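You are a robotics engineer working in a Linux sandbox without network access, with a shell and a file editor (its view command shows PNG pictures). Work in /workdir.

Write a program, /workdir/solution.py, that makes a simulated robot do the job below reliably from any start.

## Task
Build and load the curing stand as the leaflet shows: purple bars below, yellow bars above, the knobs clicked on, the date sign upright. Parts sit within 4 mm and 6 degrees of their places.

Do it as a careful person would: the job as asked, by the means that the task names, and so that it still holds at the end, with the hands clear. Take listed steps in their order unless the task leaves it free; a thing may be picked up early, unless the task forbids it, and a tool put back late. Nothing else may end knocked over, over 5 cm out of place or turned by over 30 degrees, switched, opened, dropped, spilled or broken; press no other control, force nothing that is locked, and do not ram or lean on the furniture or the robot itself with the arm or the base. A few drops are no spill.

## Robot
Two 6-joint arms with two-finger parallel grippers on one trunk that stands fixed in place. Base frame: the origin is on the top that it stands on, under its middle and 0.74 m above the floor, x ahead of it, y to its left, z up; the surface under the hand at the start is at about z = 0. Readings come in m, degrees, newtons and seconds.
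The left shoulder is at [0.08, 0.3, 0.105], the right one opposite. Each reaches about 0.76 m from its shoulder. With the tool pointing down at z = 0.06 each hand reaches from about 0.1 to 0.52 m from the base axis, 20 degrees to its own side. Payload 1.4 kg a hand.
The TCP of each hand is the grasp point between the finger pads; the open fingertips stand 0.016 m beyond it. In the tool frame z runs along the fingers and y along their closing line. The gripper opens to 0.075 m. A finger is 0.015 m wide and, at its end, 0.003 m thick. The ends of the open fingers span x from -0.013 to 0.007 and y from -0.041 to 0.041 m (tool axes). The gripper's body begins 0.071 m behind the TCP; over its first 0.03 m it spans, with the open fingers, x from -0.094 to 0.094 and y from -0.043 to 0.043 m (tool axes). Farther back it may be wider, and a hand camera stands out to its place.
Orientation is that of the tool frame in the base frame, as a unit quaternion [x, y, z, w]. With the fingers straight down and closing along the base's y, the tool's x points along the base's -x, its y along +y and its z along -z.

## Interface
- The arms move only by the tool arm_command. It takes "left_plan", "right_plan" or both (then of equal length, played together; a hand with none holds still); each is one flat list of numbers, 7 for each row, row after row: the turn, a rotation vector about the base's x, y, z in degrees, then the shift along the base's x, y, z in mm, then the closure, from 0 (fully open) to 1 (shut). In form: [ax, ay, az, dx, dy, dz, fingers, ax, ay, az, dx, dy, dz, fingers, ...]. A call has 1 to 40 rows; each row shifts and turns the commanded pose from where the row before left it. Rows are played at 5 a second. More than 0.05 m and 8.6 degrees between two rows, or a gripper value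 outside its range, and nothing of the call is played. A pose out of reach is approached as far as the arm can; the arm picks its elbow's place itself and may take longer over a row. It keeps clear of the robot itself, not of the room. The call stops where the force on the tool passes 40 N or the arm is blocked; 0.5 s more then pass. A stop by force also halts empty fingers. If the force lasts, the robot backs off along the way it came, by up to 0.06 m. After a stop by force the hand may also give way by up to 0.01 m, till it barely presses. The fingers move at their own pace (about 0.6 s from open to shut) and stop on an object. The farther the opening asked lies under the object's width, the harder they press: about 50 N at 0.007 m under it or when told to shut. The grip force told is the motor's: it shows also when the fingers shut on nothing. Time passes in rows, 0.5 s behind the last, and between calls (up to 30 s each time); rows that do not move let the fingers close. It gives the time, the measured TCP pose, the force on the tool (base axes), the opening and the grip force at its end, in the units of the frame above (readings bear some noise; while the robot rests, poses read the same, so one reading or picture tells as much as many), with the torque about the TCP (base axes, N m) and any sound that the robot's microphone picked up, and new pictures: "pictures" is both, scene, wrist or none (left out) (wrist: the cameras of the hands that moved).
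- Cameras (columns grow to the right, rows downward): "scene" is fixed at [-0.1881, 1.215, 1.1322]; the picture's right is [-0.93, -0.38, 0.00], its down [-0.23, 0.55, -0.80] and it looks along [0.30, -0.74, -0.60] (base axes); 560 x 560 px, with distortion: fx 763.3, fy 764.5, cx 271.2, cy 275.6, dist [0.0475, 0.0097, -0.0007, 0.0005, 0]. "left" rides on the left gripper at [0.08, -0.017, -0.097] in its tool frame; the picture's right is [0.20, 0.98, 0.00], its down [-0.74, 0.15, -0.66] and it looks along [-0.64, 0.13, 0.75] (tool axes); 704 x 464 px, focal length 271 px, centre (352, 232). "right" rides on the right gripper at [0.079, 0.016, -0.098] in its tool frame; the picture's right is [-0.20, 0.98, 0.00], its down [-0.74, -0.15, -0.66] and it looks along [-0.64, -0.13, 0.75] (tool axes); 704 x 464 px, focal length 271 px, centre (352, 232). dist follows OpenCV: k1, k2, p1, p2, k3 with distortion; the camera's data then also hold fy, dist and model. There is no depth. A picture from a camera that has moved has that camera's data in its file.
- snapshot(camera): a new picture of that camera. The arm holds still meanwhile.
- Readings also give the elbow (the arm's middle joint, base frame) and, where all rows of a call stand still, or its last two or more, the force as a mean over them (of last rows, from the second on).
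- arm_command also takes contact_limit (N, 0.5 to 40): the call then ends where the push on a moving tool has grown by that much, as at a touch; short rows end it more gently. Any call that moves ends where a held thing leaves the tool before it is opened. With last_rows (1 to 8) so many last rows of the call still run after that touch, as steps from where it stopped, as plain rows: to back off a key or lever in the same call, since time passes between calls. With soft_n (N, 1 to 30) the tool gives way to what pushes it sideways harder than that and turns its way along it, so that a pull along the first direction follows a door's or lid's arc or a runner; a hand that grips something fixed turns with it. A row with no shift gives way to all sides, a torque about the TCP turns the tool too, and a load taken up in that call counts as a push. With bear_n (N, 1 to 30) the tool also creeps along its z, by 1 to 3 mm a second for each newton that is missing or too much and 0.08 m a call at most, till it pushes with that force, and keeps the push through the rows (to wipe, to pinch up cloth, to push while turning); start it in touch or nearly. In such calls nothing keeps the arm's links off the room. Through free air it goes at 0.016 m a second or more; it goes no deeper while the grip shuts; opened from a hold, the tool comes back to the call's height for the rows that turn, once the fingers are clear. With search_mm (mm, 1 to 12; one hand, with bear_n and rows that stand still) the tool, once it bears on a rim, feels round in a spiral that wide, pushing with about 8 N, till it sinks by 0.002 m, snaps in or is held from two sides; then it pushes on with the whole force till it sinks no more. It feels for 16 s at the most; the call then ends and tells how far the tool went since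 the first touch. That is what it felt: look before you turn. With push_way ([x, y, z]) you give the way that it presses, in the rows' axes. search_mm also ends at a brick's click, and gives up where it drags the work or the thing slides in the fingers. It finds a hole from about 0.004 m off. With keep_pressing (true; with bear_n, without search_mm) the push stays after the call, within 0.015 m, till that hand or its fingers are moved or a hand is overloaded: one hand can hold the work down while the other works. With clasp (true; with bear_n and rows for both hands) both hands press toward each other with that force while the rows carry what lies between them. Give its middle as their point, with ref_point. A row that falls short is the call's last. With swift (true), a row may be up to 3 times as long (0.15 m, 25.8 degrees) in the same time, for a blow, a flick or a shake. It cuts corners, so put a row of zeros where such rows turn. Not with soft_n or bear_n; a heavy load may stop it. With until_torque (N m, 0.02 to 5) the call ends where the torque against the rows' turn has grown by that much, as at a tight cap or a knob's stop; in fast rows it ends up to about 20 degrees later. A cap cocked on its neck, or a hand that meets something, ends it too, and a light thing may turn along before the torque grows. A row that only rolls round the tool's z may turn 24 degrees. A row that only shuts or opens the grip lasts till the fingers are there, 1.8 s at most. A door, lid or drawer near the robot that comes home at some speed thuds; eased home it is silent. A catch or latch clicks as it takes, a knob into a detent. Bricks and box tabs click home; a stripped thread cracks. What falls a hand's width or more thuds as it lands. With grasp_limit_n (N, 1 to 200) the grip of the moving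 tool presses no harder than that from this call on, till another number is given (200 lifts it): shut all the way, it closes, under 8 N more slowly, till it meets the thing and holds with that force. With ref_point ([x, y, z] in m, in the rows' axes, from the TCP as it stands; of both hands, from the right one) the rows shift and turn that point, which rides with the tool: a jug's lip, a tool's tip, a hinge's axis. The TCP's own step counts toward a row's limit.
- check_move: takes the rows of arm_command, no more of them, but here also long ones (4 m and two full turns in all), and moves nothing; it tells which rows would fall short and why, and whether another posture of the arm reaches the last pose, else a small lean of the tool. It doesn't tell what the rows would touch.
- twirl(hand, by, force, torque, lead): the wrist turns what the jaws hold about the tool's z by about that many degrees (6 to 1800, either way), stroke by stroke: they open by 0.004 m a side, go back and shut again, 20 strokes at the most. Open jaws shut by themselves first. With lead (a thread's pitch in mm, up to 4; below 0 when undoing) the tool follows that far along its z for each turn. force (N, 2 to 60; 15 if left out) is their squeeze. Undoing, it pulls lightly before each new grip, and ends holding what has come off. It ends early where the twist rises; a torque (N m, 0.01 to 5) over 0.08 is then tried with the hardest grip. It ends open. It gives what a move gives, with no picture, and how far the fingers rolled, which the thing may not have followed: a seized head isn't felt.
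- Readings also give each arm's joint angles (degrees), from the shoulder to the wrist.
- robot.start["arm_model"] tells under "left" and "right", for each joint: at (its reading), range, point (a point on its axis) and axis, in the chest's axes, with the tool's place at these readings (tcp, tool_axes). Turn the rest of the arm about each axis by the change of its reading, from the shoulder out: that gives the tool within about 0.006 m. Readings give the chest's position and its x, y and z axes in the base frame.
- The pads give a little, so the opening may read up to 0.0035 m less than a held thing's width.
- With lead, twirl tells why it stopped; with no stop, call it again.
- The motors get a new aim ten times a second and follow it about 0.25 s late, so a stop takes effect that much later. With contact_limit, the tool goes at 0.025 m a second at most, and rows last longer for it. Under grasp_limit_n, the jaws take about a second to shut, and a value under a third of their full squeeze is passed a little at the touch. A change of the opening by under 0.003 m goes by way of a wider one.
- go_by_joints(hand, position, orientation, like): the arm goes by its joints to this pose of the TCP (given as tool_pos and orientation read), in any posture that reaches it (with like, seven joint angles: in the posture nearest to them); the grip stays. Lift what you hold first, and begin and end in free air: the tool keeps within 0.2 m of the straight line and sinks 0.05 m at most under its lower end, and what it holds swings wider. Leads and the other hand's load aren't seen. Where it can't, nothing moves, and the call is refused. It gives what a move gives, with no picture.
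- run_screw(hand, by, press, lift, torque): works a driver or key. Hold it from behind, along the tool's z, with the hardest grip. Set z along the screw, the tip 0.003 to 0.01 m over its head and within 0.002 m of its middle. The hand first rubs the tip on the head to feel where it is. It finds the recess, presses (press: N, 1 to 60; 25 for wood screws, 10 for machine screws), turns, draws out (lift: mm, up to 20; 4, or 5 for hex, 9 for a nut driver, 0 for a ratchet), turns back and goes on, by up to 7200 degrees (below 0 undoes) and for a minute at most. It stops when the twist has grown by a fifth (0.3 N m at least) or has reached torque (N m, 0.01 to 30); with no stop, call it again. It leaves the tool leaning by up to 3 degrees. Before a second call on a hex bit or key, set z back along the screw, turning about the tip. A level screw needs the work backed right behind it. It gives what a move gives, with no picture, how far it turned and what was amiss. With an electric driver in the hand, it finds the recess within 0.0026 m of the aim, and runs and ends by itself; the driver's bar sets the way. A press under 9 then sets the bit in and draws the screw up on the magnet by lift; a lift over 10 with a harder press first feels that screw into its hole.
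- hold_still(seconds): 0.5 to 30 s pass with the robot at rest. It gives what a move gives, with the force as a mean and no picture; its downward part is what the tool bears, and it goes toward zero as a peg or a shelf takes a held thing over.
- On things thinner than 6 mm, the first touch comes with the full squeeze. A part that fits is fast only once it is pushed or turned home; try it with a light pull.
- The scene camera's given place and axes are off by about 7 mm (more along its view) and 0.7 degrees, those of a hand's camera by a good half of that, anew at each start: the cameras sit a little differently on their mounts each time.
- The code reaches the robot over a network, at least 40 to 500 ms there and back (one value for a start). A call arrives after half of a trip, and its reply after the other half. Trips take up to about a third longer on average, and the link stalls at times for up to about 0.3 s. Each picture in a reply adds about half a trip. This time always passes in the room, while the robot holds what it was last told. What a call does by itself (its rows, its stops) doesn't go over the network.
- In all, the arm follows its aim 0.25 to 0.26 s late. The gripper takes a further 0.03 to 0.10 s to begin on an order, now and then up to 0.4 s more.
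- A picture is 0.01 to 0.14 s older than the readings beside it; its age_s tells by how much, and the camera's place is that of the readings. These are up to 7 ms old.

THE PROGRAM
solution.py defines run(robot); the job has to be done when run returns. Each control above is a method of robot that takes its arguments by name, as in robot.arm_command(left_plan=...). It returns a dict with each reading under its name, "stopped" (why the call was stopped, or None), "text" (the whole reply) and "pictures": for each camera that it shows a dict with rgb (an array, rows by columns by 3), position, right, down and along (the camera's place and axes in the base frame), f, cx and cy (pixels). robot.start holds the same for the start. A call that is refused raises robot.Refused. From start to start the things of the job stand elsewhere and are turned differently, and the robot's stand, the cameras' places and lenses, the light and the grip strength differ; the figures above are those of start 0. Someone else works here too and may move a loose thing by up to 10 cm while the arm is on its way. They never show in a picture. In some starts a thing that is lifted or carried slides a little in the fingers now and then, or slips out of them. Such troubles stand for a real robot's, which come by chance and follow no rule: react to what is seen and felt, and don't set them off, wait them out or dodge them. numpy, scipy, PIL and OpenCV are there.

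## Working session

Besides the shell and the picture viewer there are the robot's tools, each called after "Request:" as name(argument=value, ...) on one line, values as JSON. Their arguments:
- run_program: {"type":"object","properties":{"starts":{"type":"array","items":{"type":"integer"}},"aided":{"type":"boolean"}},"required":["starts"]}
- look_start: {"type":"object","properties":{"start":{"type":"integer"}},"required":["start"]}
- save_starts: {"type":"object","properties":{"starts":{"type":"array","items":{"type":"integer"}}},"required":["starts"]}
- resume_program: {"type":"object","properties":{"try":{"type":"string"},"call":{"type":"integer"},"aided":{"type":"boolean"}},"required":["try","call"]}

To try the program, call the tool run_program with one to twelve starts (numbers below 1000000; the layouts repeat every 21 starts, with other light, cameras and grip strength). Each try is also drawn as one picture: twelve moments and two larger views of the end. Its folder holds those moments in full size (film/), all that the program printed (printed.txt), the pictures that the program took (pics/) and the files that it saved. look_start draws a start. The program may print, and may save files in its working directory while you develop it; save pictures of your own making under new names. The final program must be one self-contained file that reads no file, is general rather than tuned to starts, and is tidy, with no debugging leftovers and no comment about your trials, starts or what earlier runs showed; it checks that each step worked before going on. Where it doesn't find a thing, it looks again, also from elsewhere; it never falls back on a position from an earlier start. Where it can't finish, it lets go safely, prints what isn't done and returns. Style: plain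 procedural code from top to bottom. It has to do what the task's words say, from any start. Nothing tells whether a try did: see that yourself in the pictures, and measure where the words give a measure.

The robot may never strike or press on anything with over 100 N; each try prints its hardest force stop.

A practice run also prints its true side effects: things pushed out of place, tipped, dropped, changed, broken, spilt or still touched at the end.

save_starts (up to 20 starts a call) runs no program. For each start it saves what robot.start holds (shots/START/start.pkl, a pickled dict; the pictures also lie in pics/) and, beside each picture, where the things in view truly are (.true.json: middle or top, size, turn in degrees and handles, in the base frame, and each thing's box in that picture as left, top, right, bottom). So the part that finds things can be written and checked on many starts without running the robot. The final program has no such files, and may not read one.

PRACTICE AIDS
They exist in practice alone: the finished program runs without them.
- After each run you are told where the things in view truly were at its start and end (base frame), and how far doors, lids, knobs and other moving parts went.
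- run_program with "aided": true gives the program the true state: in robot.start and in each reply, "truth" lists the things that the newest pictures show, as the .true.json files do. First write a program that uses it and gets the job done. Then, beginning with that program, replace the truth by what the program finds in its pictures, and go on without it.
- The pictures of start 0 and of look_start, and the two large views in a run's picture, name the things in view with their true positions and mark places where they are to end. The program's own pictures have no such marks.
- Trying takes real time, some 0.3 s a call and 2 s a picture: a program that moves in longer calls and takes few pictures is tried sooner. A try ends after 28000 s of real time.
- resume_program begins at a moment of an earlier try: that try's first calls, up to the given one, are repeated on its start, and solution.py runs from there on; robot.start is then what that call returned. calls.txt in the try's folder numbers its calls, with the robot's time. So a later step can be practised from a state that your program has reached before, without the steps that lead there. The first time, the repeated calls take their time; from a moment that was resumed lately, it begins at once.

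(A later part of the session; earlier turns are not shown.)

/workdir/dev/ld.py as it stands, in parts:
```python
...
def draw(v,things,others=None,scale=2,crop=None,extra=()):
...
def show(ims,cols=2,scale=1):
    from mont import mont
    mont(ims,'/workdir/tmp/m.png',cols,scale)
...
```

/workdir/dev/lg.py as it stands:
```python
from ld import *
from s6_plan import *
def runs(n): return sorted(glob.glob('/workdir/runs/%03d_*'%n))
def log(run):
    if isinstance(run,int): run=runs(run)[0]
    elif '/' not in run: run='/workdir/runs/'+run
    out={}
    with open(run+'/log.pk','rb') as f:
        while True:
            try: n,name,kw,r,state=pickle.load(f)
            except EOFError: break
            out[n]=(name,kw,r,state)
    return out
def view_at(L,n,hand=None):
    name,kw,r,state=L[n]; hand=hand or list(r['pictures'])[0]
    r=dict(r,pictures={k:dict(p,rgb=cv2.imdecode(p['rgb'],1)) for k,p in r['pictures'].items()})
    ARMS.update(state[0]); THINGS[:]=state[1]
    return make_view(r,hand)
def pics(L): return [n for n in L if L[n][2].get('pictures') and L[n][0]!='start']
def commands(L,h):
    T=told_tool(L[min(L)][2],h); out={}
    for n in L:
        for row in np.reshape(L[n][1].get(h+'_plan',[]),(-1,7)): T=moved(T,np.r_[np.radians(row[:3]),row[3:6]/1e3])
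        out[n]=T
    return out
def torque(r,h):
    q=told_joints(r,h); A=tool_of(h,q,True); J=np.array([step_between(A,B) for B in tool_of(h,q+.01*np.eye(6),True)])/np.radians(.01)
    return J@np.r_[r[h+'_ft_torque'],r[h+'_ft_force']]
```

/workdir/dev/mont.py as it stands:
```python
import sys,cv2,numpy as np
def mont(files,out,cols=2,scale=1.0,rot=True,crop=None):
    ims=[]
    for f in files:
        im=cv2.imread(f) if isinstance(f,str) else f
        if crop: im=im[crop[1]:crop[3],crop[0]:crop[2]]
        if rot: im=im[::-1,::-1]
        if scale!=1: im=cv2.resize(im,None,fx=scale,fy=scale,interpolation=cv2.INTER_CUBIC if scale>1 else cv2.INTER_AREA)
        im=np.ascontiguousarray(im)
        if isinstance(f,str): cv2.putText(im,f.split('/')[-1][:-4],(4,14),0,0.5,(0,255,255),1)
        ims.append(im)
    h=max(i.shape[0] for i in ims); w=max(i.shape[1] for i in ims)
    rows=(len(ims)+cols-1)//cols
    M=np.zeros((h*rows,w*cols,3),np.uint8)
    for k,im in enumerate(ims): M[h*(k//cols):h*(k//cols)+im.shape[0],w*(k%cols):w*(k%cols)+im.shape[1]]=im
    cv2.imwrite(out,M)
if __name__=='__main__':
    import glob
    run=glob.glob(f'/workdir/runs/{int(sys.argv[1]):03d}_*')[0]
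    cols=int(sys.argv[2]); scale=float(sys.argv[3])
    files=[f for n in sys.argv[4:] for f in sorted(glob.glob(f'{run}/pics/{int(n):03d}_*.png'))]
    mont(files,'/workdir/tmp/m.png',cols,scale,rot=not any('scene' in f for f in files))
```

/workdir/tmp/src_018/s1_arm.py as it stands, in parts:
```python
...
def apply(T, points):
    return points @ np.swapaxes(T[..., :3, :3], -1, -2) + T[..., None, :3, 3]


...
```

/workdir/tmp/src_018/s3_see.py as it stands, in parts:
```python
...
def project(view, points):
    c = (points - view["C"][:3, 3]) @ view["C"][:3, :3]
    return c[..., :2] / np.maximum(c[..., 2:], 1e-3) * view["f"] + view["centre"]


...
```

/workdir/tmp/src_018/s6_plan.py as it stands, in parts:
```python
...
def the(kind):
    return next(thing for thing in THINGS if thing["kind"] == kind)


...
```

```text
                                                                                                                                                                                                                                                                                                                                                                                                                                                                                                                                                                                                                                                                                                                                                                                                                                                                                                                                                                                                                                                                                                                                                                                                                                                                                                                                                                                                                                                                                                                                                                                                                        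                                                                                                                                                                                                                                                                                                                                                                                                                                                                                                                                                                                                                                                                                                                                                                                                                                                                        real 3070 s, cpu 361 s

start 82: the program ran to its end; ended at 2011 s after 646 calls; force stops 0; side effects: none; picture: runs/018_start82/film.png
truly, at the start (base frame, m): curing stand base middle [0.296, 0.278, 0.013], turned -89.0 degrees; slatted deck middle [0.452, 0.321, 0.009], turned -89.0 degrees; corner post middle [0.414, 0.079, 0.069], turned -78.0 degrees; corner post middle [0.424, 0.03, 0.069], turned -78.0 degrees; corner post middle [0.434, -0.019, 0.069], turned -78.0 degrees; corner post middle [0.444, -0.068, 0.069], turned -78.0 degrees; new lavender soap bar middle [0.147, 0.388, 0.03], turned 51.0 degrees; new lavender soap bar middle [0.329, 0.465, 0.03], turned 6.0 degrees; new lavender soap bar middle [0.147, 0.59, 0.03], turned -154.0 degrees; new lavender soap bar middle [0.217, 0.712, 0.03], turned -60.0 degrees; new calendula soap bar middle [0.28, 0.068, 0.03], turned 150.0 degrees; new calendula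 soap bar middle [0.325, -0.08, 0.03], turned 109.0 degrees; new calendula soap bar middle [0.119, 0.012, 0.03], turned -64.0 degrees; new calendula soap bar middle [0.068, 0.134, 0.03], turned 82.0 degrees; date sign middle [0.375, 0.616, 0.031], turned -106.0 degrees; post knob middle [0.398, 0.536, 0.011], turned 29.0 degrees
truly, at the end (base frame, m): curing stand base middle [0.296, 0.279, 0.013], turned -89.0 degrees; slatted deck middle [0.311, 0.278, 0.117], turned -89.0 degrees; corner post middle [0.271, 0.156, 0.069], turned -69.0 degrees; corner post middle [0.353, 0.157, 0.069], turned -50.0 degrees; corner post middle [0.268, 0.4, 0.069], turned -8.0 degrees; new lavender soap bar middle [0.31, 0.208, 0.05], turned 1.0 degrees; new lavender soap bar middle [0.31, 0.351, 0.05], turned 1.0 degrees; new lavender soap bar middle [0.31, 0.254, 0.05], turned -179.0 degrees; new lavender soap bar middle [0.31, 0.302, 0.05], turned -179.0 degrees; new calendula soap bar middle [0.313, 0.206, 0.15], turned -179.0 degrees; new calendula soap bar middle [0.31, 0.302, 0.15], turned -179.0 degrees; new calendula soap bar middle [0.31, 0.35, 0.15], turned 1.0 degrees; new calendula soap bar middle [0.312, 0.255, 0.15], turned -179.0 degrees; date sign middle [0.23, 0.274, 0.043], turned 89.0 degrees; post knob middle [0.268, 0.4, 0.132], turned 76.0 degrees; post knob middle [0.271, 0.156, 0.132], turned -128.0 degrees
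9] TRUE sign [230. 274.  43.] yaw 89.0 tilt 0
The stand is built and loaded.
                                                                                                                                                                                                                                                                                                                                                                                                                                                                                                                                                                                                                                                                                                                                                                                                                                                                                                                                                                                                                                                                                                                                                                                                                                                                                                                                                                                                                                                                                                                                                                                                                                                                                                                                                                                                                                                                                                                                                                                                                                                                                                                                                                                                                                                                                                                                                                                                                   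                                                                             real 3533 s, cpu 204 s
```

```bash
cd /workdir/runs; for s in 66 82 74; do echo == $s; grep -n "Trouble\|heard\|stopped" 018_start$s/printed.txt | cut -c1-120; awk '/\] sign /{f=1} f' 018_start$s/printed.txt | cut -c1-200 | tail -n 26 | grep -v "^  *real"; done
```

```text
== 66
265:  [468] stopped: stopped in row 15 (left hand): the held thing left the tool; the commanded pose is now the measured
266:Trouble: the left arm was stopped: stopped in row 15 (left hand): the held thing left the tool; the commanded pose i
317:  [608] stopped: stopped in row 1 (left hand): the held thing left the tool; the commanded pose is now the measured 
318:Trouble: the left arm was stopped: stopped in row 1 (left hand): the held thing left the tool; the commanded pose is
[696]   load 0.87 54 [-1.53  0.15  0.27] [-0.29 -0.54  0.09] doubt [0.39 0.12 1.  ] TRUE sign [107.  39.  68.] yaw 79.0 tilt 11
[696]   stand base 0.94 242 [-1.52 -1.44 -0.33] [-0.02 -0.04 -0.25] doubt [0.07 0.17 0.26]
[696]   miss [ -0.28   1.75 -32.43] [ 1.09 -0.26 -0.42]
[700]   settle 2 [ 0.16 -0.09 -0.26] [-0.17 -0.04  0.11] droop [-0.08 -0.1  -0.04  0.06  0.06  0.02] q [ 88.  -5. 120.  50.  95. -10.]
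[701]   load 0.90 54 [-1.41  0.02  0.19] [-0.01 -0.48 -0.01] doubt [0.41 0.12 1.01] TRUE sign [106.  41.  48.] yaw 78.0 tilt 11
[701]   stand base 0.89 256 [ 0.3   0.02 -0.16] [-0.01 -0.03  0.07] doubt [0.08 0.08 0.18]
[701]   miss [  0.79  -0.5  -12.53] [-0.28 -0.34  0.2 ]
[702]   ease 0.0 2.0 [1.41 1.7  7.24] [-0.13 -0.59  0.  ] F [-1.2  0.7  5.8] 
[703]   load 0.92 51 [-1.9   0.34 -0.1 ] [-0.22 -0.73 -0.01] doubt [0.68 0.13 1.02] TRUE sign [108.  42.  42.] yaw 78.0 tilt 12
[706]   load 0.92 54 [-1.62  0.19  0.29] [-0.32 -0.64  0.01] doubt [0.38 0.12 1.02] TRUE sign [105.  45.  62.] yaw 78.0 tilt 12
[706]   stand base 0.94 259 [-0.65 -0.11  0.19] [-0.   -0.03  0.04] doubt [0.08 0.11 0.21]
[706]   miss [  1.6   -4.49 -27.27] [-0.3   0.76  0.08]
[708]   settle 0 [-0.52 -0.08 -0.28] [-0.3  -0.02  0.13] droop [-0.08 -0.1  -0.04  0.06  0.06  0.02] q [ 88.  -5. 120.  51.  95. -10.]
[709]   load 0.94 29 [-5.22  1.71 11.43] [ 0.55  2.74 -0.48] doubt [0.94 0.41 2.47] TRUE sign [106.  41.  47.] yaw 78.0 tilt 11
[709]   stand base 0.93 260 [0.65 0.1  0.16] [-0.01 -0.01  0.04] doubt [0.08 0.08 0.17]
[709]   miss [-2.17  5.6  -2.08] [-3.69 -0.35 -0.81]
[711]   settle 1 [ 0.39 -0.53 -0.1 ] [-0.02  0.04 -0.13] droop [ 0.11 -0.1  -0.08  0.15  0.13  0.12] q [ 89. -11. 124.  49.  95. -10.]
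[713]   ease 0.0 3.0 [ 0.11  3.28 -0.83] [ 0.23 -0.3   0.18] F [ 0.7  1.  -1. ] 
[714]   ease 3 1.0 [-0.5   4.66 -1.7 ] [0.8  0.3  0.01] F [-0.1 -0.5  2.1] 
[717]   ease 0.0 0.0 [0.49 2.09 0.21] [ 0.14 -0.2   0.24] F [ 0.5  0.8 -0.7] 
[719]   ease 0.0 0.0 [0.4  0.91 0.79] [-0.1  -0.09  0.27] F [-0.1  0.  -1.2] 
[720]   upright 0.85 44 [ 0.42 -0.51  0.38] [-1.22  2.42  0.04] TRUE sign [108.  52.  43.] yaw 77.0 tilt 0
[721]   stand base 0.87 259 [ 0.45  0.08 -0.48] [0.03 0.01 0.11] doubt [0.07 0.13 0.2 ]
[721]   check 0.90 42 [0.01 1.2  1.36] [-1.67 -0.13 -3.78] doubt [0.36 1.16 1.09] TRUE sign [108.  52.  43.] yaw 77.0 tilt 0
The stand is built and loaded.
                                                                                                                                                                                                        
== 82
286:Trouble: the left arm finds no way
332:Trouble: the sign part does not go in
333:  [566] stopped: stopped in row 4 (left hand): the force on the tool changed by as much as was asked; the commanded 
[613]   follow rack 0.84 0.84 [-6.43  5.09 -0.  ]
[613]   follow holder 0.79 0.79 [-11.36 -30.88  -0.01]
[613]   doubt sign None [367.48 608.91  20.6 ] 0.55 239 [-3.02 -9.55  0.59]
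[613]   seek sign T0.58 s0.66 n249 [384. 600.  29.] z-0.01 | T0.58 s0.59 n222 [368. 593.  50.] z0.80 | T0.53 s0.65 n265 [383. 565.   6.] z0.64 | T0.51 s0.66 n252 [381. 606.  38.] z-0.30
[613] sign left grip 36 place 0 16.4 [0.37 0.61 0.02]
[618]   target open 64 0.70 69 [-1.85 -2.59 -1.29] [1.52 0.33 3.37] doubt [0.38 1.98 1.22] TRUE sign [369. 604.  39.] yaw -103.0 tilt 21
[623]   settle 3 [-0.53  0.01 -0.28] [ 0.06 -0.05 -0.15] droop [ 0.07  0.13 -0.3   0.28  0.08  0.02] q [-42.  27.  84.  50. 106.  34.]
[624]   shut 0.0029 [ 0.53 -0.01  0.06]
[625]   ease 0.0 0.0 [-1.1  -0.91 -2.67] [-0.29  0.32  0.13] F [-0.9 -1.1 -0.3] 
[629]   load 0.57 61 [3.47 0.81 9.02] [-0.26 -1.61 -0.08] doubt [0.62 0.12 1.04] TRUE sign [231. 286.  65.] yaw 86.0 tilt 23
[629]   stand base 0.84 239 [ 0.38 -0.23  0.4 ] [-0.03 -0.02  0.27] doubt [0.1  0.21 0.26]
[629]   miss [ -2.35  -3.24 -22.43] [1.28 0.21 0.41]
[632]   settle 1 [-0.12  0.12 -0.3 ] [ 0.04 -0.02 -0.37] droop [ 0.24 -0.15 -0.06 -0.2   0.08  0.35] q [  9. -42. 142.  62.  77. -80.]
[633]   load 0.66 61 [ 6.47  1.77 14.85] [ 0.1  -4.02 -1.32] doubt [1.12 0.17 1.63] TRUE sign [229. 282.  54.] yaw 87.0 tilt 22
[633]   stand base 0.83 246 [-0.27 -0.31  0.04] [-0.02 -0.03  0.  ] doubt [0.1  0.19 0.22]
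[633]   miss [-2.85 -1.31 -4.65] [ 2.62 -0.76 -0.81]
[634]   settle 0 [-0.4  -0.36 -0.35] [ 0.    0.07 -0.16] droop [ 0.24 -0.15 -0.06 -0.2   0.08  0.35] q [ 15. -43. 141.  63.  82. -76.]
[635]   ease 0.0 2.0 [ 0.75 -0.16  0.15] [-0.14 -0.27 -0.08] F [1.1 0.5 0. ] 
[636]   ease 3 1.0 [-1.17  1.22 -0.92] [-0.31  0.35  0.42] F [-0.7  0.3  2.8] 
[639]   ease 0.0 0.0 [ 0.05 -0.04 -0.19] [-0.14  0.15  0.21] F [ 0.2 -0.3 -0.5] 
[641]   ease 0.0 0.0 [ 1.02 -0.79  0.25] [-0.3  -0.04  0.12] F [ 0.2  1.3 -1. ] 
[642]   upright 0.52 52 [0.  0.1 0.1] [1.83 1.35 0.15] TRUE sign [230. 274.  43.] yaw 89.0 tilt 0
[643]   stand base 0.79 261 [-0.24 -0.17 -0.25] [-0.02  0.01 -0.06] doubt [0.1  0.16 0.24]
[643]   check 0.55 51 [ 0.73  0.65 -0.25] [ 0.98 -1.98  0.05] doubt [0.6  1.06 0.89] TRUE sign [230. 274.  43.] yaw 89.0 tilt 0
The stand is built and loaded.
                                                                                                                                                                                                        
== 74
370:Trouble: the yellow part does not go in
[771]   settle 0 [-0.38 -0.01 -0.09] [ 0.23 -0.04 -0.15] droop [0. 0. 0. 0. 0. 0.] q [-50. -47. 146.  60.  86.  27.]
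[772]   load 0.82 30 [-8.16  1.55  8.72] [ 0.24 -2.34  0.58] doubt [1.51 0.26 1.88] TRUE sign [167. 384.  48.] yaw -105.0 tilt 14
[772]   stand base 0.88 305 [ 0.36  0.76 -0.18] [-0.01 -0.    0.13] doubt [0.08 0.16 0.23]
[772]   miss [-2.49 -8.2  -5.11] [-1.48  0.66  0.29]
[773]   settle 0 [-0.58  0.07 -0.33] [-0.03  0.08  0.09] droop [0. 0. 0. 0. 0. 0.] q [-49. -47. 145.  63.  86.  28.]
[774]   ease 0.0 2.0 [-0.14 -1.54 -0.51] [-0.29  0.11 -0.03] F [-1.2  0.1 -0.5] 
[775]   ease 3 1.0 [-1.09 -3.04 -2.06] [-0.5   0.37 -0.03] F [ 0.1 -0.7  4.5] 
[778]   ease 0.0 0.0 [ 0.29 -1.32 -0.16] [-0.22  0.1   0.27] F [-1.2  1.  -0.6] 
[780]   ease 0.0 0.0 [ 0.79 -0.76 -0.42] [ 0.01 -0.03 -0.12] F [ 0.2  0.7 -0.1] 
[781]   upright 0.84 55 [ 1.32  1.87 -1.06] [ 0.44 -9.07  0.3 ] TRUE sign [171. 377.  37.] yaw -105.0 tilt 15
[782]   ease 0.0 0.0 [ 0.87 -0.43 -0.34] [-0.02 -0.05  0.04] F [0.2 0.8 0. ] 
[784]   settle 1 [0.05 0.41 0.66] [ 0.06 -0.07 -0.37] droop [-0.24  0.01 -0.1   0.06 -0.03 -0.31] q [-53. -49. 149.  59.  80.  27.]
[787]   ease 0.0 0.0 [-0.15 -0.23 -0.73] [ 0.1   0.05 -0.09] F [ 0.6 -0.2 -0.4] 
[788]   upright 0.84 54 [ 1.39  1.78 -1.69] [ 1.75 -9.51  0.75] TRUE sign [171. 377.  37.] yaw -104.0 tilt 15
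[789]   ease 0.0 0.0 [-0.43  0.74 -0.91] [-0.11  0.05  0.19] F [-0.7 -0.8 -0.2] 
[790]   settle 0 [ 0.32 -0.32  0.68] [ 0.04  0.02 -0.12] droop [-0.24  0.01 -0.1   0.06 -0.03 -0.31] q [-53. -49. 149.  59.  80.  26.]
[793]   ease 0.0 0.0 [-0.48 -0.12 -1.04] [0.07 0.03 0.06] F [-1.3 -0.3 -0.1] 
[794]   upright 0.81 56 [ 1.05  1.72 -1.09] [ 2.01 -7.07  0.51] TRUE sign [171. 377.  37.] yaw -104.0 tilt 15
[795]   ease 0.0 0.0 [-0.29 -0.79 -0.59] [-0.2  -0.04  0.16] F [0.3 0.5 0.7] 
[797]   settle 1 [-0.24  0.12  0.43] [-0.11  0.08 -0.22] droop [-0.37  0.08 -0.25  0.1  -0.14 -0.34] q [-53. -50. 149.  59.  80.  27.]
[800]   ease 0.0 0.0 [-0.29  0.19 -0.64] [0.04 0.01 0.22] F [ 0.5 -0.8 -0.5] 
[801]   upright 0.76 56 [ 0.99  2.07 -0.96] [ 0.69 -6.85  0.72] TRUE sign [171. 377.  37.] yaw -104.0 tilt 15
[802]   stand base 0.89 261 [-0.18 -0.57  0.09] [-0.01 -0.01  0.1 ] doubt [0.08 0.17 0.27]
[802]   check 0.75 55 [ 1.89 -0.66 -0.16] [-1.39 -0.41  0.57] doubt [0.43 1.16 1.21] TRUE sign [171. 377.  37.] yaw -104.0 tilt 15
The stand is built and loaded.
                                                                                                                                                                                                        
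```

```bash
cd /workdir/dev; export OMP_NUM_THREADS=1 OPENBLAS_NUM_THREADS=1; cat kv.py; cat > tmp_a.py <<'E'
from lg import *
ims=[]
for run,ns in (('018_start66',(701,709,720,721)),('018_start74',(772,781,801,802))):
    L=log(run)
    for n in ns:
        v=view_at(L,n); s=the('sign')
        T=v['tool']@s['grip'] if 'place' not in s else s['T']
        uv=project(v,apply(T,np.array([[0,0,.02]])))[0]
        c=np.r_[np.maximum(uv-[70,90],0),np.maximum(uv-[70,90],0)+[140,170]]
        ims.append(draw(v,[dict(s,T=T)],scale=3,crop=c))
show(ims,4)
E
python tmp_a.py
```

```text
from lg import *
# kv.py RUN calls... : crops round the TCP with the held thing and the stand drawn
L=log(sys.argv[1]); ims=[]
for n in map(int,sys.argv[2:]):
    v=view_at(L,n); h=v['hand']; load=ARMS[h].get('load')
    uv=project(v,(v['tool']@[0,0,.012,1])[None,:3])[0]
    ts=[dict(load,T=v['tool']@load['grip'])] if load else []
    c=np.r_[np.maximum(uv-[65,55],0),uv+[65,55]]
    ims.append(cv2.putText(cv2.resize(draw(v,ts,scale=4,crop=c),(520,440)).copy(),str(n),(5,25),0,.8,(0,0,255),2) )
from mont import mont
cv2.imwrite('../tmp/m.png',np.vstack([np.hstack((ims+[ims[0]*0]*3)[i:i+3]) for i in range(0,len(ims),3)]))
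```

View /workdir/tmp/m.png

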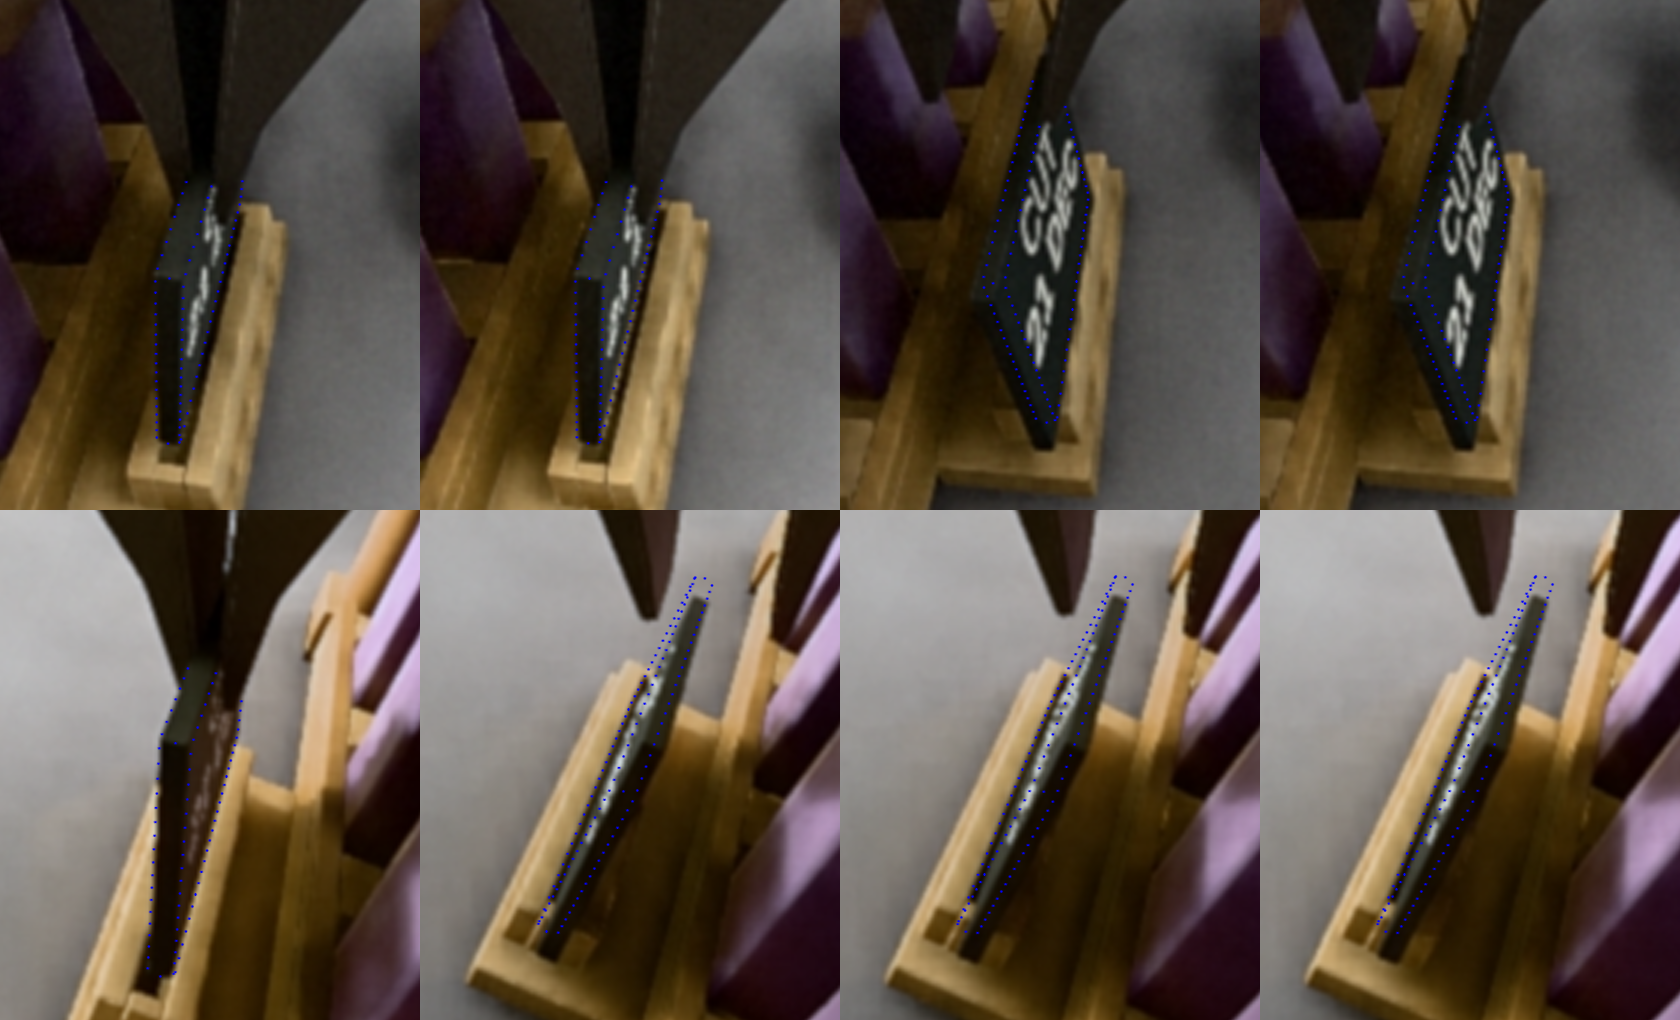

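```bash
cd /workdir/runs; echo == 77; grep -n "Trouble\|heard\|stopped" 018_start77/printed.txt | cut -c1-120; grep -n "check.*TRUE bar" 018_start77/printed.txt | tail -n 5 | cut -c1-200;  echo == 64;  grep -n "Trouble\|heard\|stopped" 018_start64/printed.txt | cut -c1-120; echo == 79; grep -n "Trouble\|heard\|stopped" 018_start79/printed.txt | cut -c1-120; for s in 70 73 76 78; do echo == $s;  grep -n "Trouble\|heard\|stopped" 018_start$s/printed.txt | cut -c1-120; done
```

```text
== 77
41:  [116] stopped: stopped in row 12 (left hand): the held thing left the tool; the commanded pose is now the measured 
42:Trouble: the left arm was stopped: stopped in row 12 (left hand): the held thing left the tool; the commanded pose is
97:[254]   check 0.88 113 [ 0.45 -0.09  0.04] [-0.69  1.34  1.05] doubt [0.38 0.05 0.28] TRUE bar [319.  21.  50.] yaw -1.0 tilt 0
273:[529]   check 0.84 121 [-0.98  0.71  0.76] [-0.    0.1   0.31] doubt [0.21 0.06 0.14] TRUE bar [319.  69. 150.] yaw 178.0 tilt 0
289:[557]   check 0.74 122 [-0.69  0.04  1.59] [ 0.1   0.42 -0.03] doubt [0.25 0.06 0.19] TRUE bar [315. -76. 150.] yaw -2.0 tilt 0
306:[588]   check 0.72 122 [-0.38 -0.32  1.7 ] [-0.02  0.78 -0.44] doubt [0.21 0.05 0.15] TRUE bar [317. -28. 150.] yaw 178.0 tilt 0
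323:[619]   check 0.56 117 [-2.64  1.76  1.89] [ 0.04  2.67 -2.01] doubt [0.46 0.05 0.19] TRUE bar [312.  22. 153.] yaw 177.0 tilt 4
== 64
163:Trouble: the knob part is not where it was
295:Trouble: the grip on the yellow part has failed
304:Trouble: the left arm was stopped: a pose is out of reach
314:Trouble: the grip on the yellow part has failed
324:Trouble: the grip on the yellow part has failed
332:Trouble: the grip on the yellow part has failed
353:Trouble: no hand can move a sign part
357:Trouble: no hand can move a sign part
361:Trouble: no hand can move a sign part
365:Trouble: no hand can move a sign part
369:Trouble: no hand can move a sign part
373:Trouble: no hand can move a sign part
377:Trouble: no hand can move a sign part
== 79
41:  [111] heard: thud
42:  [111] stopped: stopped in row 18 (left hand): the held thing left the tool; the commanded pose is now the measured 
43:Trouble: the left arm was stopped: stopped in row 18 (left hand): the held thing left the tool; the commanded pose is
66:Trouble: no hand can move a purple part
72:Trouble: no hand can move a purple part
78:Trouble: no hand can move a purple part
84:Trouble: no hand can move a purple part
90:Trouble: no hand can move a purple part
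96:Trouble: no hand can move a purple part
102:Trouble: no hand can move a purple part
108:Trouble: no hand can move a purple part
== 70
== 73
== 76
== 78
64:Trouble: the purple part is not where it was
```

```bash
cd /workdir/runs; sed -n '307,323p' 018_start77/printed.txt | cut -c1-200; echo; sed -n '286,358p' 018_start64/printed.txt | cut -c1-220; echo; sed -n '34,72p' 018_start79/printed.txt | cut -c1-250
```

```text
[588] yellow left grip 12 place 1 12.9 [ 0.13 -0.2   0.03]
[596]   target open 59 0.98 134 [-0.5  -3.62  1.08] [ 0.04  0.08 -0.24] doubt [0.1  0.17 0.16] TRUE bar [ 130. -206.   30.] yaw 106.0 tilt 0
[598]   settle 0 [-0.94 -0.21 -0.33] [-0.04  0.01 -0.08] droop [0. 0. 0. 0. 0. 0.] q [81. 31. 84. 40. 93.  4.]
[599]   shut 0.0245 [0.94 0.11 0.32]
[600]   ease 0.0 0.0 [-1.11  4.52 -9.2 ] [ 1.59  0.4  -0.05] F [-0.4  0.2 -1.1] 
[604]   load 0.67 93 [ 0.99 -0.1  -0.05] [-0.31  2.2   0.25] doubt [0.14 0.08 0.2 ] TRUE bar [314.  20. 191.] yaw 177.0 tilt 2
[604]   stand deck 0.91 285 [ 1.27  1.37 -0.45] [-0.1   0.04  0.26] doubt [0.09 0.07 0.11]
[604]   miss [  4.13   0.26 -41.85] [-1.05 -2.53  0.56]
[608]   settle 2 [ 0.37 -0.01 -0.07] [-0.03 -0.05  0.19] droop [-0.03 -0.38 -0.6  -0.27  0.47  0.02] q [ 53.  10.  84.  70. 114.  45.]
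[609]   load 0.80 71 [ 9.1   0.45 15.3 ] [ 1.14  8.48 -0.82] doubt [0.35 0.09 0.38] TRUE bar [319.  22. 160.] yaw 178.0 tilt 1
[609]   stand deck 0.95 295 [-1.29 -1.28 -0.  ] [-0.09  0.04 -0.24] doubt [0.09 0.06 0.09]
[609]   miss [-2.12 -1.53  6.13] [ 1.34 -6.38 -0.2 ]
[613]   settle 3 [ 0.31 -0.88  0.41] [-0.23 -0.08 -0.11] droop [-0.06 -0.44 -0.58 -0.41  0.6  -0.01] q [ 57.   8.  85.  69. 121.  46.]
[614]   ease 0.0 2.0 [-0.42  0.08  0.3 ] [ 0.11 -0.02  0.07] F [-0.2  0.5 -1.2] 
[615]   ease 3 1.0 [-3.41  2.18 -5.69] [ 0.95  1.34 -0.39] F [ 0.7  1.  -0.5] 
[619]   stand deck 0.88 274 [-0.1   0.44  0.01] [ 0.02  0.05 -0.19] doubt [0.11 0.06 0.09]
[619]   check 0.56 117 [-2.64  1.76  1.89] [ 0.04  2.67 -2.01] doubt [0.46 0.05 0.19] TRUE bar [312.  22. 153.] yaw 177.0 tilt 4

[540]   settle 0 [-0.1   0.19  0.21] [0.22 0.03 0.16] droop [ 0.17 -0.22 -0.37 -0.4   0.32  0.38] q [ 32.  -2.  96.  64. 105.  29.]
[541]   ease 0.0 2.0 [ 0.67 -0.36  2.25] [-0.05 -0.5  -0.35] F [0.9 0.1 0.6] 
[542]   ease 3 1.0 [-1.35  0.15  0.2 ] [-0.15  0.55 -0.02] F [-0.2 -1.4  1.2] 
[546]   stand deck 0.90 131 [-0.33 -0.83 -0.26] [-0.01  0.02 -0.18] doubt [0.15 0.08 0.1 ]
[546]   check 0.96 96 [-0.83 -0.39  0.85] [0.11 0.59 0.08] doubt [0.15 0.04 0.13] TRUE bar [ 314. -149.  150.] yaw -3.0 tilt 0
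[546] yellow left grip 63 place 0 8.2 [ 0.11 -0.19  0.03]
[553]   target open 51 0.97 134 [ 0.24 -1.72 -0.14] [ 0.1  -0.    0.61] doubt [0.09 0.22 0.14] TRUE bar [ 110. -190.   30.] yaw 126.0 tilt 0
[555]   settle 0 [-0.19  0.51 -0.73] [-0.05 -0.08  0.14] droop [0. 0. 0. 0. 0. 0.] q [ 77.  18. 107.  12.  75. -16.]
[556]   shut 0.0 [ 0.19 -0.41  0.63]
Trouble: the grip on the yellow part has failed
[601]   follow base 0.83 0.83 [-0.47  1.99  0.  ]
[601]   follow rack 0.86 0.86 [-0.02 -0.35 -0.  ]
[601]   follow holder 0.78 0.78 [-0.92 -0.21  0.  ]
[601]   doubt sign None [284.2  198.58   8.01] 0.51 333 [-0.18 -0.19 -0.41]
[601]   seek sign 0.52 s0.60 n333 [284. 198.   8.] z1.00 | 0.73 s0.22 n98 [550. 190.  -0.] z1.00 | T0.41 s0.47 n570 [310. 201.  15.] z0.82 | 0.46 s0.35 n83 [ 30. 325.   0.] z1.00
[601]   found sign [550.37 189.62  -0.  ] [-0. -0.  1.] TRUE sign [291. 196.  31.] yaw -83.0 tilt 0
[601] yellow left grip 63 place 0 9.0 [ 0.11 -0.19  0.03]
[607]   target open 75 0.98 134 [-1.18 -1.32 -0.54] [ 0.24  0.01 -0.03] doubt [0.06 0.2  0.13] TRUE bar [ 110. -190.   30.] yaw 126.0 tilt 0
Trouble: the left arm was stopped: a pose is out of reach
[657]   follow base 0.82 0.82 [ 0.49 -0.32  0.  ]
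[657]   follow rack 0.87 0.87 [ 0.05  0.55 -0.  ]
[657]   follow holder 0.82 0.82 [0.56 0.14 0.  ]
[657] yellow left grip 63 place 0 8.0 [ 0.11 -0.19  0.03]
[659]   reach left hand would fall short: row 12 (row 12: the arm would meet the robot's body; short by 0.012 m and 1.0 degrees; no clear posture reaches the last pose from here; it does with the tool turned by [0.
[660] yellow left grip 63 place 0 9.5 [ 0.11 -0.19  0.03]
[665]   target open 51 0.97 134 [-1.24 -2.08 -0.26] [ 0.11 -0.01  0.38] doubt [0.09 0.21 0.13] TRUE bar [ 110. -190.   30.] yaw 126.0 tilt 0
[667]   settle 0 [-0.24 -0.31  0.61] [-0.05  0.17  0.04] droop [0. 0. 0. 0. 0. 0.] q [ 78.  18. 107.  12.  75. -16.]
[668]   shut 0.0 [-0.05  0.21 -0.72]
Trouble: the grip on the yellow part has failed
[715]   follow base 0.85 0.85 [-0.07  0.1   0.01]
[715]   doubt purple 3 [ 311.89 -193.05   49.78] 0.59 117 [-0.07  0.47  1.15]
[715]   seek purple T0.63 s0.60 n102 [ 312. -192.   50.] z1.00 | T0.52 s0.52 n165 [ 313. -222.   59.] z0.08 | T0.51 s0.51 n135 [ 316. -219.   61.] z0.10 | 0.47 s0.32 n88 [ 311. -188.   30.] z1.00
[715]   follow rack 0.84 0.84 [ 0.63  0.25 -0.  ]
[715]   follow holder 0.79 0.79 [-0.29  0.18  0.  ]
[715] yellow left grip 63 place 0 8.5 [ 0.11 -0.19  0.03]
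[721]   target open 75 0.97 134 [-1.46 -1.63 -0.45] [0.18 0.06 0.22] doubt [0.07 0.22 0.13] TRUE bar [ 110. -190.   30.] yaw 126.0 tilt 0
[724]   settle 1 [ 0.57 -0.45 -0.26] [-0.09  0.08 -0.15] droop [-0.11  0.12 -0.09 -0.18 -0.01  0.05] q [ 85.  18. 107.  11.  80. -10.]
[725]   shut 0.0 [ 0.53  5.97 -3.05]
Trouble: the grip on the yellow part has failed
[775]   follow base 0.83 0.83 [-0.31  0.15  0.01]
[775]   follow rack 0.83 0.83 [-0.95 -0.11 -0.  ]
[775]   follow holder 0.83 0.83 [-0.07 -0.11  0.  ]
[775] yellow left grip 64 place 0 9.7 [ 0.11 -0.2   0.03]
[781]   target open 38 0.98 134 [ 1.81 -1.01 -0.4 ] [0.16 0.04 0.92] doubt [0.06 0.2  0.11] TRUE bar [ 113. -205.   30.] yaw 138.0 tilt 0
[784]   settle 1 [-0.66 -0.13  0.81] [ 0.1   0.17 -0.15] droop [-0.05  0.14  0.02 -0.26  0.16  0.12] q [ 81.  14. 118.  -6.  85.  -4.]
[785]   shut 0.0 [ 1.33  0.33 -0.99]
Trouble: the grip on the yellow part has failed
[831]   follow base 0.79 0.79 [0.3  0.32 0.01]
[831]   follow rack 0.88 0.88 [ 0.4  -1.74  0.  ]
[831]   follow holder 0.78 0.78 [ 0.21 -0.04  0.  ]
[831] yellow right grip 66 place 0 9.5 [ 0.11 -0.2   0.03]
[836]   target open 38 0.92 134 [1.13 0.61 0.01] [ 0.13  0.   -0.03] doubt [0.07 0.06 0.2 ] TRUE bar [ 113. -205.   30.] yaw 138.0 tilt 0
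[839]   settle 1 [-0.67  0.36  0.56] [-0.04  0.05  0.13] droop [-0.04 -0.31 -0.02  0.21 -0.12 -0.05] q [ -7.   6. 139.  73.  68.  26.]
[840]   shut 0.0246 [ 0.66 -0.16 -0.56]
[841]   ease 0.0 0.0 [ 2.19 -1.25 -3.21] [-0.86 -1.59  0.33] F [-1.1  0.7 -1.2] 
[846]   load 0.94 100 [-1.42  0.14 -1.77] [0.01 0.12 0.22] doubt [0.08 0.04 0.24] TRUE bar [313. -52. 192.] yaw -2.0 tilt 1
[846]   stand deck 0.96 221 [ 0.51 -1.19 -0.65] [-0.01 -0.01 -0.12] doubt [0.05 0.06 0.16]
[846]   miss [  6.5   -0.35 -42.67] [-0.15 -0.82 -0.04]
[850]   settle 2 [-0.56 -0.46  0.4 ] [-0.1  -0.22 -0.15] droop [-0.   -0.41 -0.43 -0.22  1.18 -0.03] q [  69.   -4.  113.   58.  126. -115.]
[851]   load 0.94 100 [-1.46  0.04 -1.66] [0.05 0.37 0.37] doubt [0.08 0.05 0.23] TRUE bar [321. -53. 159.] yaw -2.0 tilt 0
[851]   stand deck 0.92 198 [-0.39  1.48  0.35] [0.02 0.   0.14] doubt [0.05 0.06 0.13]
[851]   miss [-1.12  0.79 -9.87] [-0.19  0.03  0.07]
[855]   settle 3 [ 0.3  -1.01 -1.32] [-0.32  0.17 -0.22] droop [ 0.   -0.29 -0.43 -0.14  1.54  0.09] q [  70.   -4.  112.   59.  127. -115.]
[856]   ease 0.0 2.0 [ 0.72 -0.77  1.72] [ 0.13 -0.39 -0.22] F [-0.3  0.4 -0.5] 
[857]   ease 3 1.0 [ 0.45 -1.23  0.37] [-0.34 -0.03 -0.27] F [ 0.5 -0.2  2.1] 
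[861]   stand deck 0.92 287 [-0.03 -0.85 -0.24] [-0.02  0.01 -0.06] doubt [0.06 0.06 0.17]
[861]   check 0.97 117 [ 1.4  -1.53  0.29] [-0.4  -0.97 -0.31] doubt [0.11 0.04 0.21] TRUE bar [321. -54. 150.] yaw -3.0 tilt 0
Trouble: no hand can move a sign part
[906]   follow base 0.78 0.78 [-0.1   0.57  0.01]
[906]   follow rack 0.91 0.91 [ 0.13  1.78 -0.  ]
[906]   follow holder 0.83 0.83 [0.34 0.33 0.  ]
Trouble: no hand can move a sign part
[945]   follow base 0.77 0.77 [ 0.5  -0.75  0.01]

[99]   stand base 0.94 738 [-1.06 -0.31  0.4 ] [ 0.   -0.01 -0.04] doubt [0.04 0.06 0.12]
[99]   check 0.96 127 [ 0.82 -0.13  0.56] [-0.37  0.71 -0.03] doubt [0.09 0.04 0.23] TRUE bar [321.  62.  50.] yaw -1.0 tilt 0
[99] purple left grip 4 place 1 15.2 [0.44 0.48 0.03]
[103]   target open 75 0.89 134 [0.09 1.49 0.71] [-0.05 -0.22  0.83] doubt [0.04 0.16 0.19] TRUE bar [459. 475.  30.] yaw -105.0 tilt 0
[107]   settle 2 [-0.39 -0.08 -0.59] [-0.02  0.09  0.01] droop [ 0.15  0.07  0.09 -0.14  0.1   0.2 ] q [-25.  32.  80.  55. 100.  49.]
[108]   shut 0.0245 [ 0.6  -0.2   0.32]
[109]   ease 0.0 0.0 [-1.43  0.22 -5.61] [-0.3   0.69 -0.01] F [ 3.3  1.6 -0.5] 
  [111] heard: thud
  [111] stopped: stopped in row 18 (left hand): the held thing left the tool; the commanded pose is now the measured one
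Trouble: the left arm was stopped: stopped in row 18 (left hand): the held thing left the tool; the commanded pose is now the measured one
[159]   follow base 0.88 0.88 [ 0.05 -0.33 -0.  ]
[159]   seek purple T0.93 s0.70 n845 [479. 456.  14.] z-0.01 | T0.92 s0.71 n844 [479. 456.  14.] z0.00 | 0.90 s0.62 n847 [480. 457.  12.] z-0.00 | T0.91 s0.71 n844 [479. 456.  14.] z0.01
[159]   found purple [478.94 455.92  13.68] [ 1.    0.02 -0.01] TRUE bar [501. 450.  13.] yaw -90.0 tilt 90
[159]   follow rack 0.88 0.88 [ 0.4  0.2 -0. ]
[159]   follow holder 0.76 0.76 [-0.43  0.16  0.  ]
[159] purple left grip 70 place 1 15.2 [0.12 0.16 0.03]
[164]   target open 75 0.97 102 [ 0.12  0.58 -0.2 ] [ 0.06 -0.09 -0.16] doubt [0.09 0.12 0.21] TRUE bar [139. 157.  30.] yaw -62.0 tilt 0
[166]   settle 0 [-0.08  0.57  0.59] [-0.12 -0.07  0.16] droop [0. 0. 0. 0. 0. 0.] q [ 63.  -5. 127.  55.  87.   1.]
[167]   shut 0.0245 [ 0.09 -0.48 -0.55]
[168]   ease 0.0 0.0 [ 0.45 -0.14 -1.68] [ 0.01 -0.12  0.1 ] F [ 0.2 -1.4 -0.8] 
[171]   load 0.91 80 [-0.31  0.11  0.22] [ 0.05 -0.41  0.24] doubt [0.11 0.03 0.14] TRUE bar [322. 109.  93.] yaw -1.0 tilt 1
[171]   stand base 0.91 299 [ 0.24  1.31 -0.26] [0.   0.02 0.29] doubt [0.05 0.06 0.08]
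[171]   miss [ -0.89   0.6  -43.78] [-0.1   0.83  0.64]
[176]   settle 3 [-1.    1.09  0.2 ] [ 0.13  0.27 -0.06] droop [ 0.02 -0.37 -0.15  0.78 -0.25  0.04] q [29. 24. 86. 67. 87. 29.]
[177]   load 0.72 80 [-0.15  0.08  0.24] [ 0.03 -0.13  0.23] doubt [0.11 0.03 0.14] TRUE bar [323. 110.  60.] yaw 0.0 tilt 0
[177]   stand base 0.91 238 [-0.4  -0.84  0.27] [-0.02  0.01 -0.19] doubt [0.04 0.06 0.09]
[177]   miss [ -1.23   0.47 -10.36] [ 0.09 -0.   -0.26]
[181]   settle 3 [-0.84  0.68 -1.82] [0.21 0.11 0.08] droop [ 0.01 -0.61  0.23  0.52 -0.22  0.11] q [29. 24. 85. 67. 87. 29.]
[182]   ease 0.0 2.0 [-2.31  0.97  1.59] [ 0.02 -0.02  0.26] F [-1.7  0.5 -1.2] 
[183]   ease 3 1.0 [-1.41  0.58 -0.1 ] [ 0.02 -0.01  0.03] F [-0.1 -0.1  1.5] 
[187]   stand base 0.89 364 [-0.09 -0.1   0.02] [0.   0.   0.03] doubt [0.05 0.05 0.08]
[187]   check 0.93 109 [-1.09  1.05  0.66] [-0.17 -0.77 -0.08] doubt [0.05 0.03 0.17] TRUE bar [320. 111.  50.] yaw -1.0 tilt 0
Trouble: no hand can move a purple part
[233]   follow base 0.88 0.88 [-0.16 -0.21 -0.  ]
[233]   follow rack 0.90 0.90 [-0.21 -0.06 -0.  ]
[233]   follow holder 0.80 0.80 [0.05 0.58 0.  ]
[233]   doubt sign None [319.92 382.72   8.01] 0.55 293 [-0.33 -0.05 -0.5 ]
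[233]   seek sign 0.56 s0.60 n293 [320. 383.   8.] z1.00 | 0.39 s0.27 n271 [320. 385.   0.] z1.00 | T0.34 s0.40 n212 [328. 145.  51.] z-0.09 | 0.30 s0.28 n135 [ 22. 332.  -0.] z1.00
Trouble: no hand can move a purple part
```

```bash
cd /workdir/runs; awk '/\] sign /{f=1} f' 018_start82/printed.txt | head -n 48 | cut -c1-170 | grep -v "stand\|settle"; echo; awk '/\] sign /{f=1} f' 018_start74/printed.txt | head -n 18 | cut -c1-170| grep -v "stand\|settle"; for r in 015_* 016_* 018_*; do echo $r $(awk '/\] sign /{if(!f)print $3,$5; f=1} f&&/ease 0.0 [2-5]/{sub(/.*ease 0.0 /,""); sub(/\] .*/,""); print $NF} f&&/upright/{print "U" $3}' $r/printed.txt); done
```

```text
[470] sign left grip 5 place 0 14.9 [0.37 0.61 0.01]
[474]   target open 64 0.91 51 [-0.87  0.69  0.02] [-0.   -0.01  0.67] doubt [0.12 0.51 0.38] TRUE sign [375. 616.  31.] yaw -106.0 tilt 0
[480]   shut 0.0029 [-0.73 -0.7  -2.32]
[481]   ease 0.0 0.0 [ 0.1  -0.42 -1.12] [-0.16  0.04  0.19] F [1.2 0.9 0.6] 
Trouble: the left arm finds no way
[485]   load 0.88 53 [-0.51 -0.23  0.11] [ 0.33  0.27 -0.03] doubt [0.58 0.12 1.03] TRUE sign [374. 617.  60.] yaw -105.0 tilt 0
[485]   miss [ -1.13  -0.24 -29.8 ] [ 0.29  0.35 -0.21]
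[491]   load 0.93 50 [-1.52  0.51  0.13] [-0.36  0.06 -0.18] doubt [0.52 0.12 1.03] TRUE sign [375. 617.  49.] yaw -105.0 tilt 1
[491]   miss [ -0.56  -2.11 -18.25] [-0.63 -0.52 -0.16]
[494]   ease 0.0 2.0 [-0.18  0.73  6.47] [ 0.61 -0.37 -0.25] F [1.1 2.6 2.9] 
[495]   load 0.89 50 [-0.3  -0.21 -0.03] [ 0.31  0.35 -0.11] doubt [0.67 0.12 1.03] TRUE sign [373. 617.  42.] yaw -105.0 tilt 1
[498]   load 0.91 50 [-1.56  0.22 -0.29] [-0.09 -0.42 -0.34] doubt [0.39 0.12 1.05] TRUE sign [372. 616.  58.] yaw -105.0 tilt 1
[498]   miss [  0.76   0.14 -28.09] [-0.91  0.85  0.13]
[504]   load 0.91 50 [-1.55  0.45  0.12] [-0.34 -0.18 -0.08] doubt [0.66 0.12 1.04] TRUE sign [375. 616.  48.] yaw -105.0 tilt 0
[504]   miss [ -0.79  -0.12 -17.6 ] [ 0.05 -0.33  0.34]
[509]   ease 0.0 3.0 [1.31 1.47 6.74] [ 0.98 -0.63  0.03] F [1.7 0.7 2.1] 
[510]   load 0.85 32 [-0.75 -0.15 -0.13] [ 0.24 -0.08 -0.07] doubt [0.81 0.19 1.05] TRUE sign [375. 618.  42.] yaw -105.0 tilt 1
[513]   load 0.95 50 [-1.89  0.29 -0.03] [-0.07 -1.09 -0.31] doubt [0.37 0.12 1.04] TRUE sign [374. 616.  59.] yaw -105.0 tilt 1
[513]   miss [ -0.47  -1.02 -28.47] [-1.63  0.99 -0.32]
[519]   load 0.85 56 [ 5.27 -1.64 -4.26] [ 1.28  3.2  -1.31] doubt [0.88 0.16 1.93] TRUE sign [373. 616.  48.] yaw -105.0 tilt 1
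[519]   miss [  0.2    7.37 -20.9 ] [ 4.59  0.42 -0.72]
[525]   ease 0.0 4.0 [ 1.1   1.67 11.22] [ 0.93 -1.   -0.28] F [-1.3 -1.   4.2] 
[526]   load 0.86 49 [-1.29  0.41  0.15] [-0.21 -0.41 -0.26] doubt [0.75 0.12 1.03] TRUE sign [375. 625.  45.] yaw -106.0 tilt 5
[529]   load 0.95 50 [-1.64  0.5   0.21] [-0.37 -0.7  -0.13] doubt [0.48 0.12 1.03] TRUE sign [375. 625.  62.] yaw -106.0 tilt 5
[529]   miss [ -1.48 -10.76 -30.8 ] [-5.15  0.46  1.05]
[535]   load 0.92 50 [-1.28  0.43  0.1 ] [-0.27  0.45 -0.05] doubt [0.48 0.12 1.03] TRUE sign [373. 616.  46.] yaw -105.0 tilt 1
[535]   miss [ -0.39   0.46 -15.76] [ 1.21 -0.14 -0.01]
[537]   ease 0.0 3.0 [-0.55 -0.51  7.17] [ 0.45 -0.3   0.26] F [-3.2 -2.9  0.1] 
[538]   load 0.84 49 [-0.69  0.29  0.05] [-0.13  0.05 -0.13] doubt [0.68 0.13 1.  ] TRUE sign [373. 615.  43.] yaw -105.0 tilt 1
[541]   load 0.93 50 [-1.94  0.52  0.34] [-0.32 -0.9  -0.1 ] doubt [0.49 0.12 1.02] TRUE sign [372. 614.  60.] yaw -105.0 tilt 1
[541]   miss [  1.22   1.43 -29.23] [-1.62  0.43 -0.18]
[547]   load 0.92 50 [-1.52  0.53  0.12] [-0.32  0.34 -0.09] doubt [0.4  0.12 1.01] TRUE sign [374. 616.  49.] yaw -105.0 tilt 1
[547]   miss [ -0.09   0.54 -18.69] [ 1.16 -0.24 -0.07]
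[549]   ease 0.0 5.0 [1.19 0.04 6.97] [ 0.68 -0.78  0.17] F [-1.3 -1.4  3. ] 
[550]   load 0.85 31 [-0.58  0.25  0.15] [-0.05  0.19 -0.22] doubt [0.86 0.19 1.  ] TRUE sign [375. 615.  43.] yaw -105.0 tilt 2
[553]   load 0.91 50 [-1.62  0.52  0.18] [-0.29  0.17 -0.07] doubt [0.73 0.12 1.02] TRUE sign [375. 615.  60.] yaw -105.0 tilt 2
[553]   miss [ -2.49   0.68 -29.15] [-0.82  1.   -0.14]
[559]   load 0.92 50 [-1.53  0.48  0.26] [-0.3  -0.5  -0.16] doubt [0.52 0.12 1.02] TRUE sign [375. 615.  49.] yaw -105.0 tilt 1

[753] sign left grip 36 place 0 14.5 [0.28 0.71 0.01]
[760]   target open 64 0.91 51 [-2.13  0.58  0.04] [-0.01  0.02  0.9 ] doubt [0.2  0.59 0.38] TRUE sign [280. 708.  31.] yaw -82.0 tilt 0
[765]   shut 0.003 [ 0.32 -0.14  0.13]
[766]   ease 0.0 0.0 [ 0.79 -1.9  -0.33] [-0.36  0.07  0.12] F [-2.  -2.6 -1.4] 
[769]   load 0.71 54 [-1.16  0.38  0.53] [-0.26 -0.65 -0.03] doubt [0.32 0.1  0.92] TRUE sign [170. 387.  70.] yaw -104.0 tilt 14
[769]   miss [ -3.4   -2.51 -32.46] [-0.69  0.17 -0.44]
[772]   load 0.82 30 [-8.16  1.55  8.72] [ 0.24 -2.34  0.58] doubt [1.51 0.26 1.88] TRUE sign [167. 384.  48.] yaw -105.0 tilt 14
[772]   miss [-2.49 -8.2  -5.11] [-1.48  0.66  0.29]
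[774]   ease 0.0 2.0 [-0.14 -1.54 -0.51] [-0.29  0.11 -0.03] F [-1.2  0.1 -0.5] 
[775]   ease 3 1.0 [-1.09 -3.04 -2.06] [-0.5   0.37 -0.03] F [ 0.1 -0.7  4.5] 
[778]   ease 0.0 0.0 [ 0.29 -1.32 -0.16] [-0.22  0.1   0.27] F [-1.2  1.  -0.6] 
[780]   ease 0.0 0.0 [ 0.79 -0.76 -0.42] [ 0.01 -0.03 -0.12] F [ 0.2  0.7 -0.1] 
[781]   upright 0.84 55 [ 1.32  1.87 -1.06] [ 0.44 -9.07  0.3 ] TRUE sign [171. 377.  37.] yaw -105.0 tilt 15
015_start43
015_start44 left 4 1.71 U0.86
015_start45 left 5 1.61 U0.85
015_start51 left 37
015_start53
015_start55 left 47
015_start60 left 4 1.51 U0.90
016_start43
016_start47 left 5 -0.34 U0.86 U0.84
016_start48 left 5 1.3 U0.83
016_start49
016_start50 left 5 1.38 U0.72
016_start51 left 37 0.29 U0.77 U0.81 U0.86 U0.83
016_start53 left 6
016_start54 right 4 1.67 U0.95
016_start55
018_start64
018_start66 left 5 7.24 -0.83 U0.85
018_start70 left 5 0.91 U0.73
018_start73 left 4 0.19 U0.90
018_start74 left 36 -0.51 U0.84 U0.84 U0.81 U0.76
018_start76 left 47 2.9 U0.95 U0.84
018_start77 left 4 0.49 U0.40 U0.56 U0.49
018_start78 right 6 0.94 U0.95
018_start79
018_start82 left 5 6.47 6.74 11.22 7.17 6.97 6.4 0.15 U0.52
```

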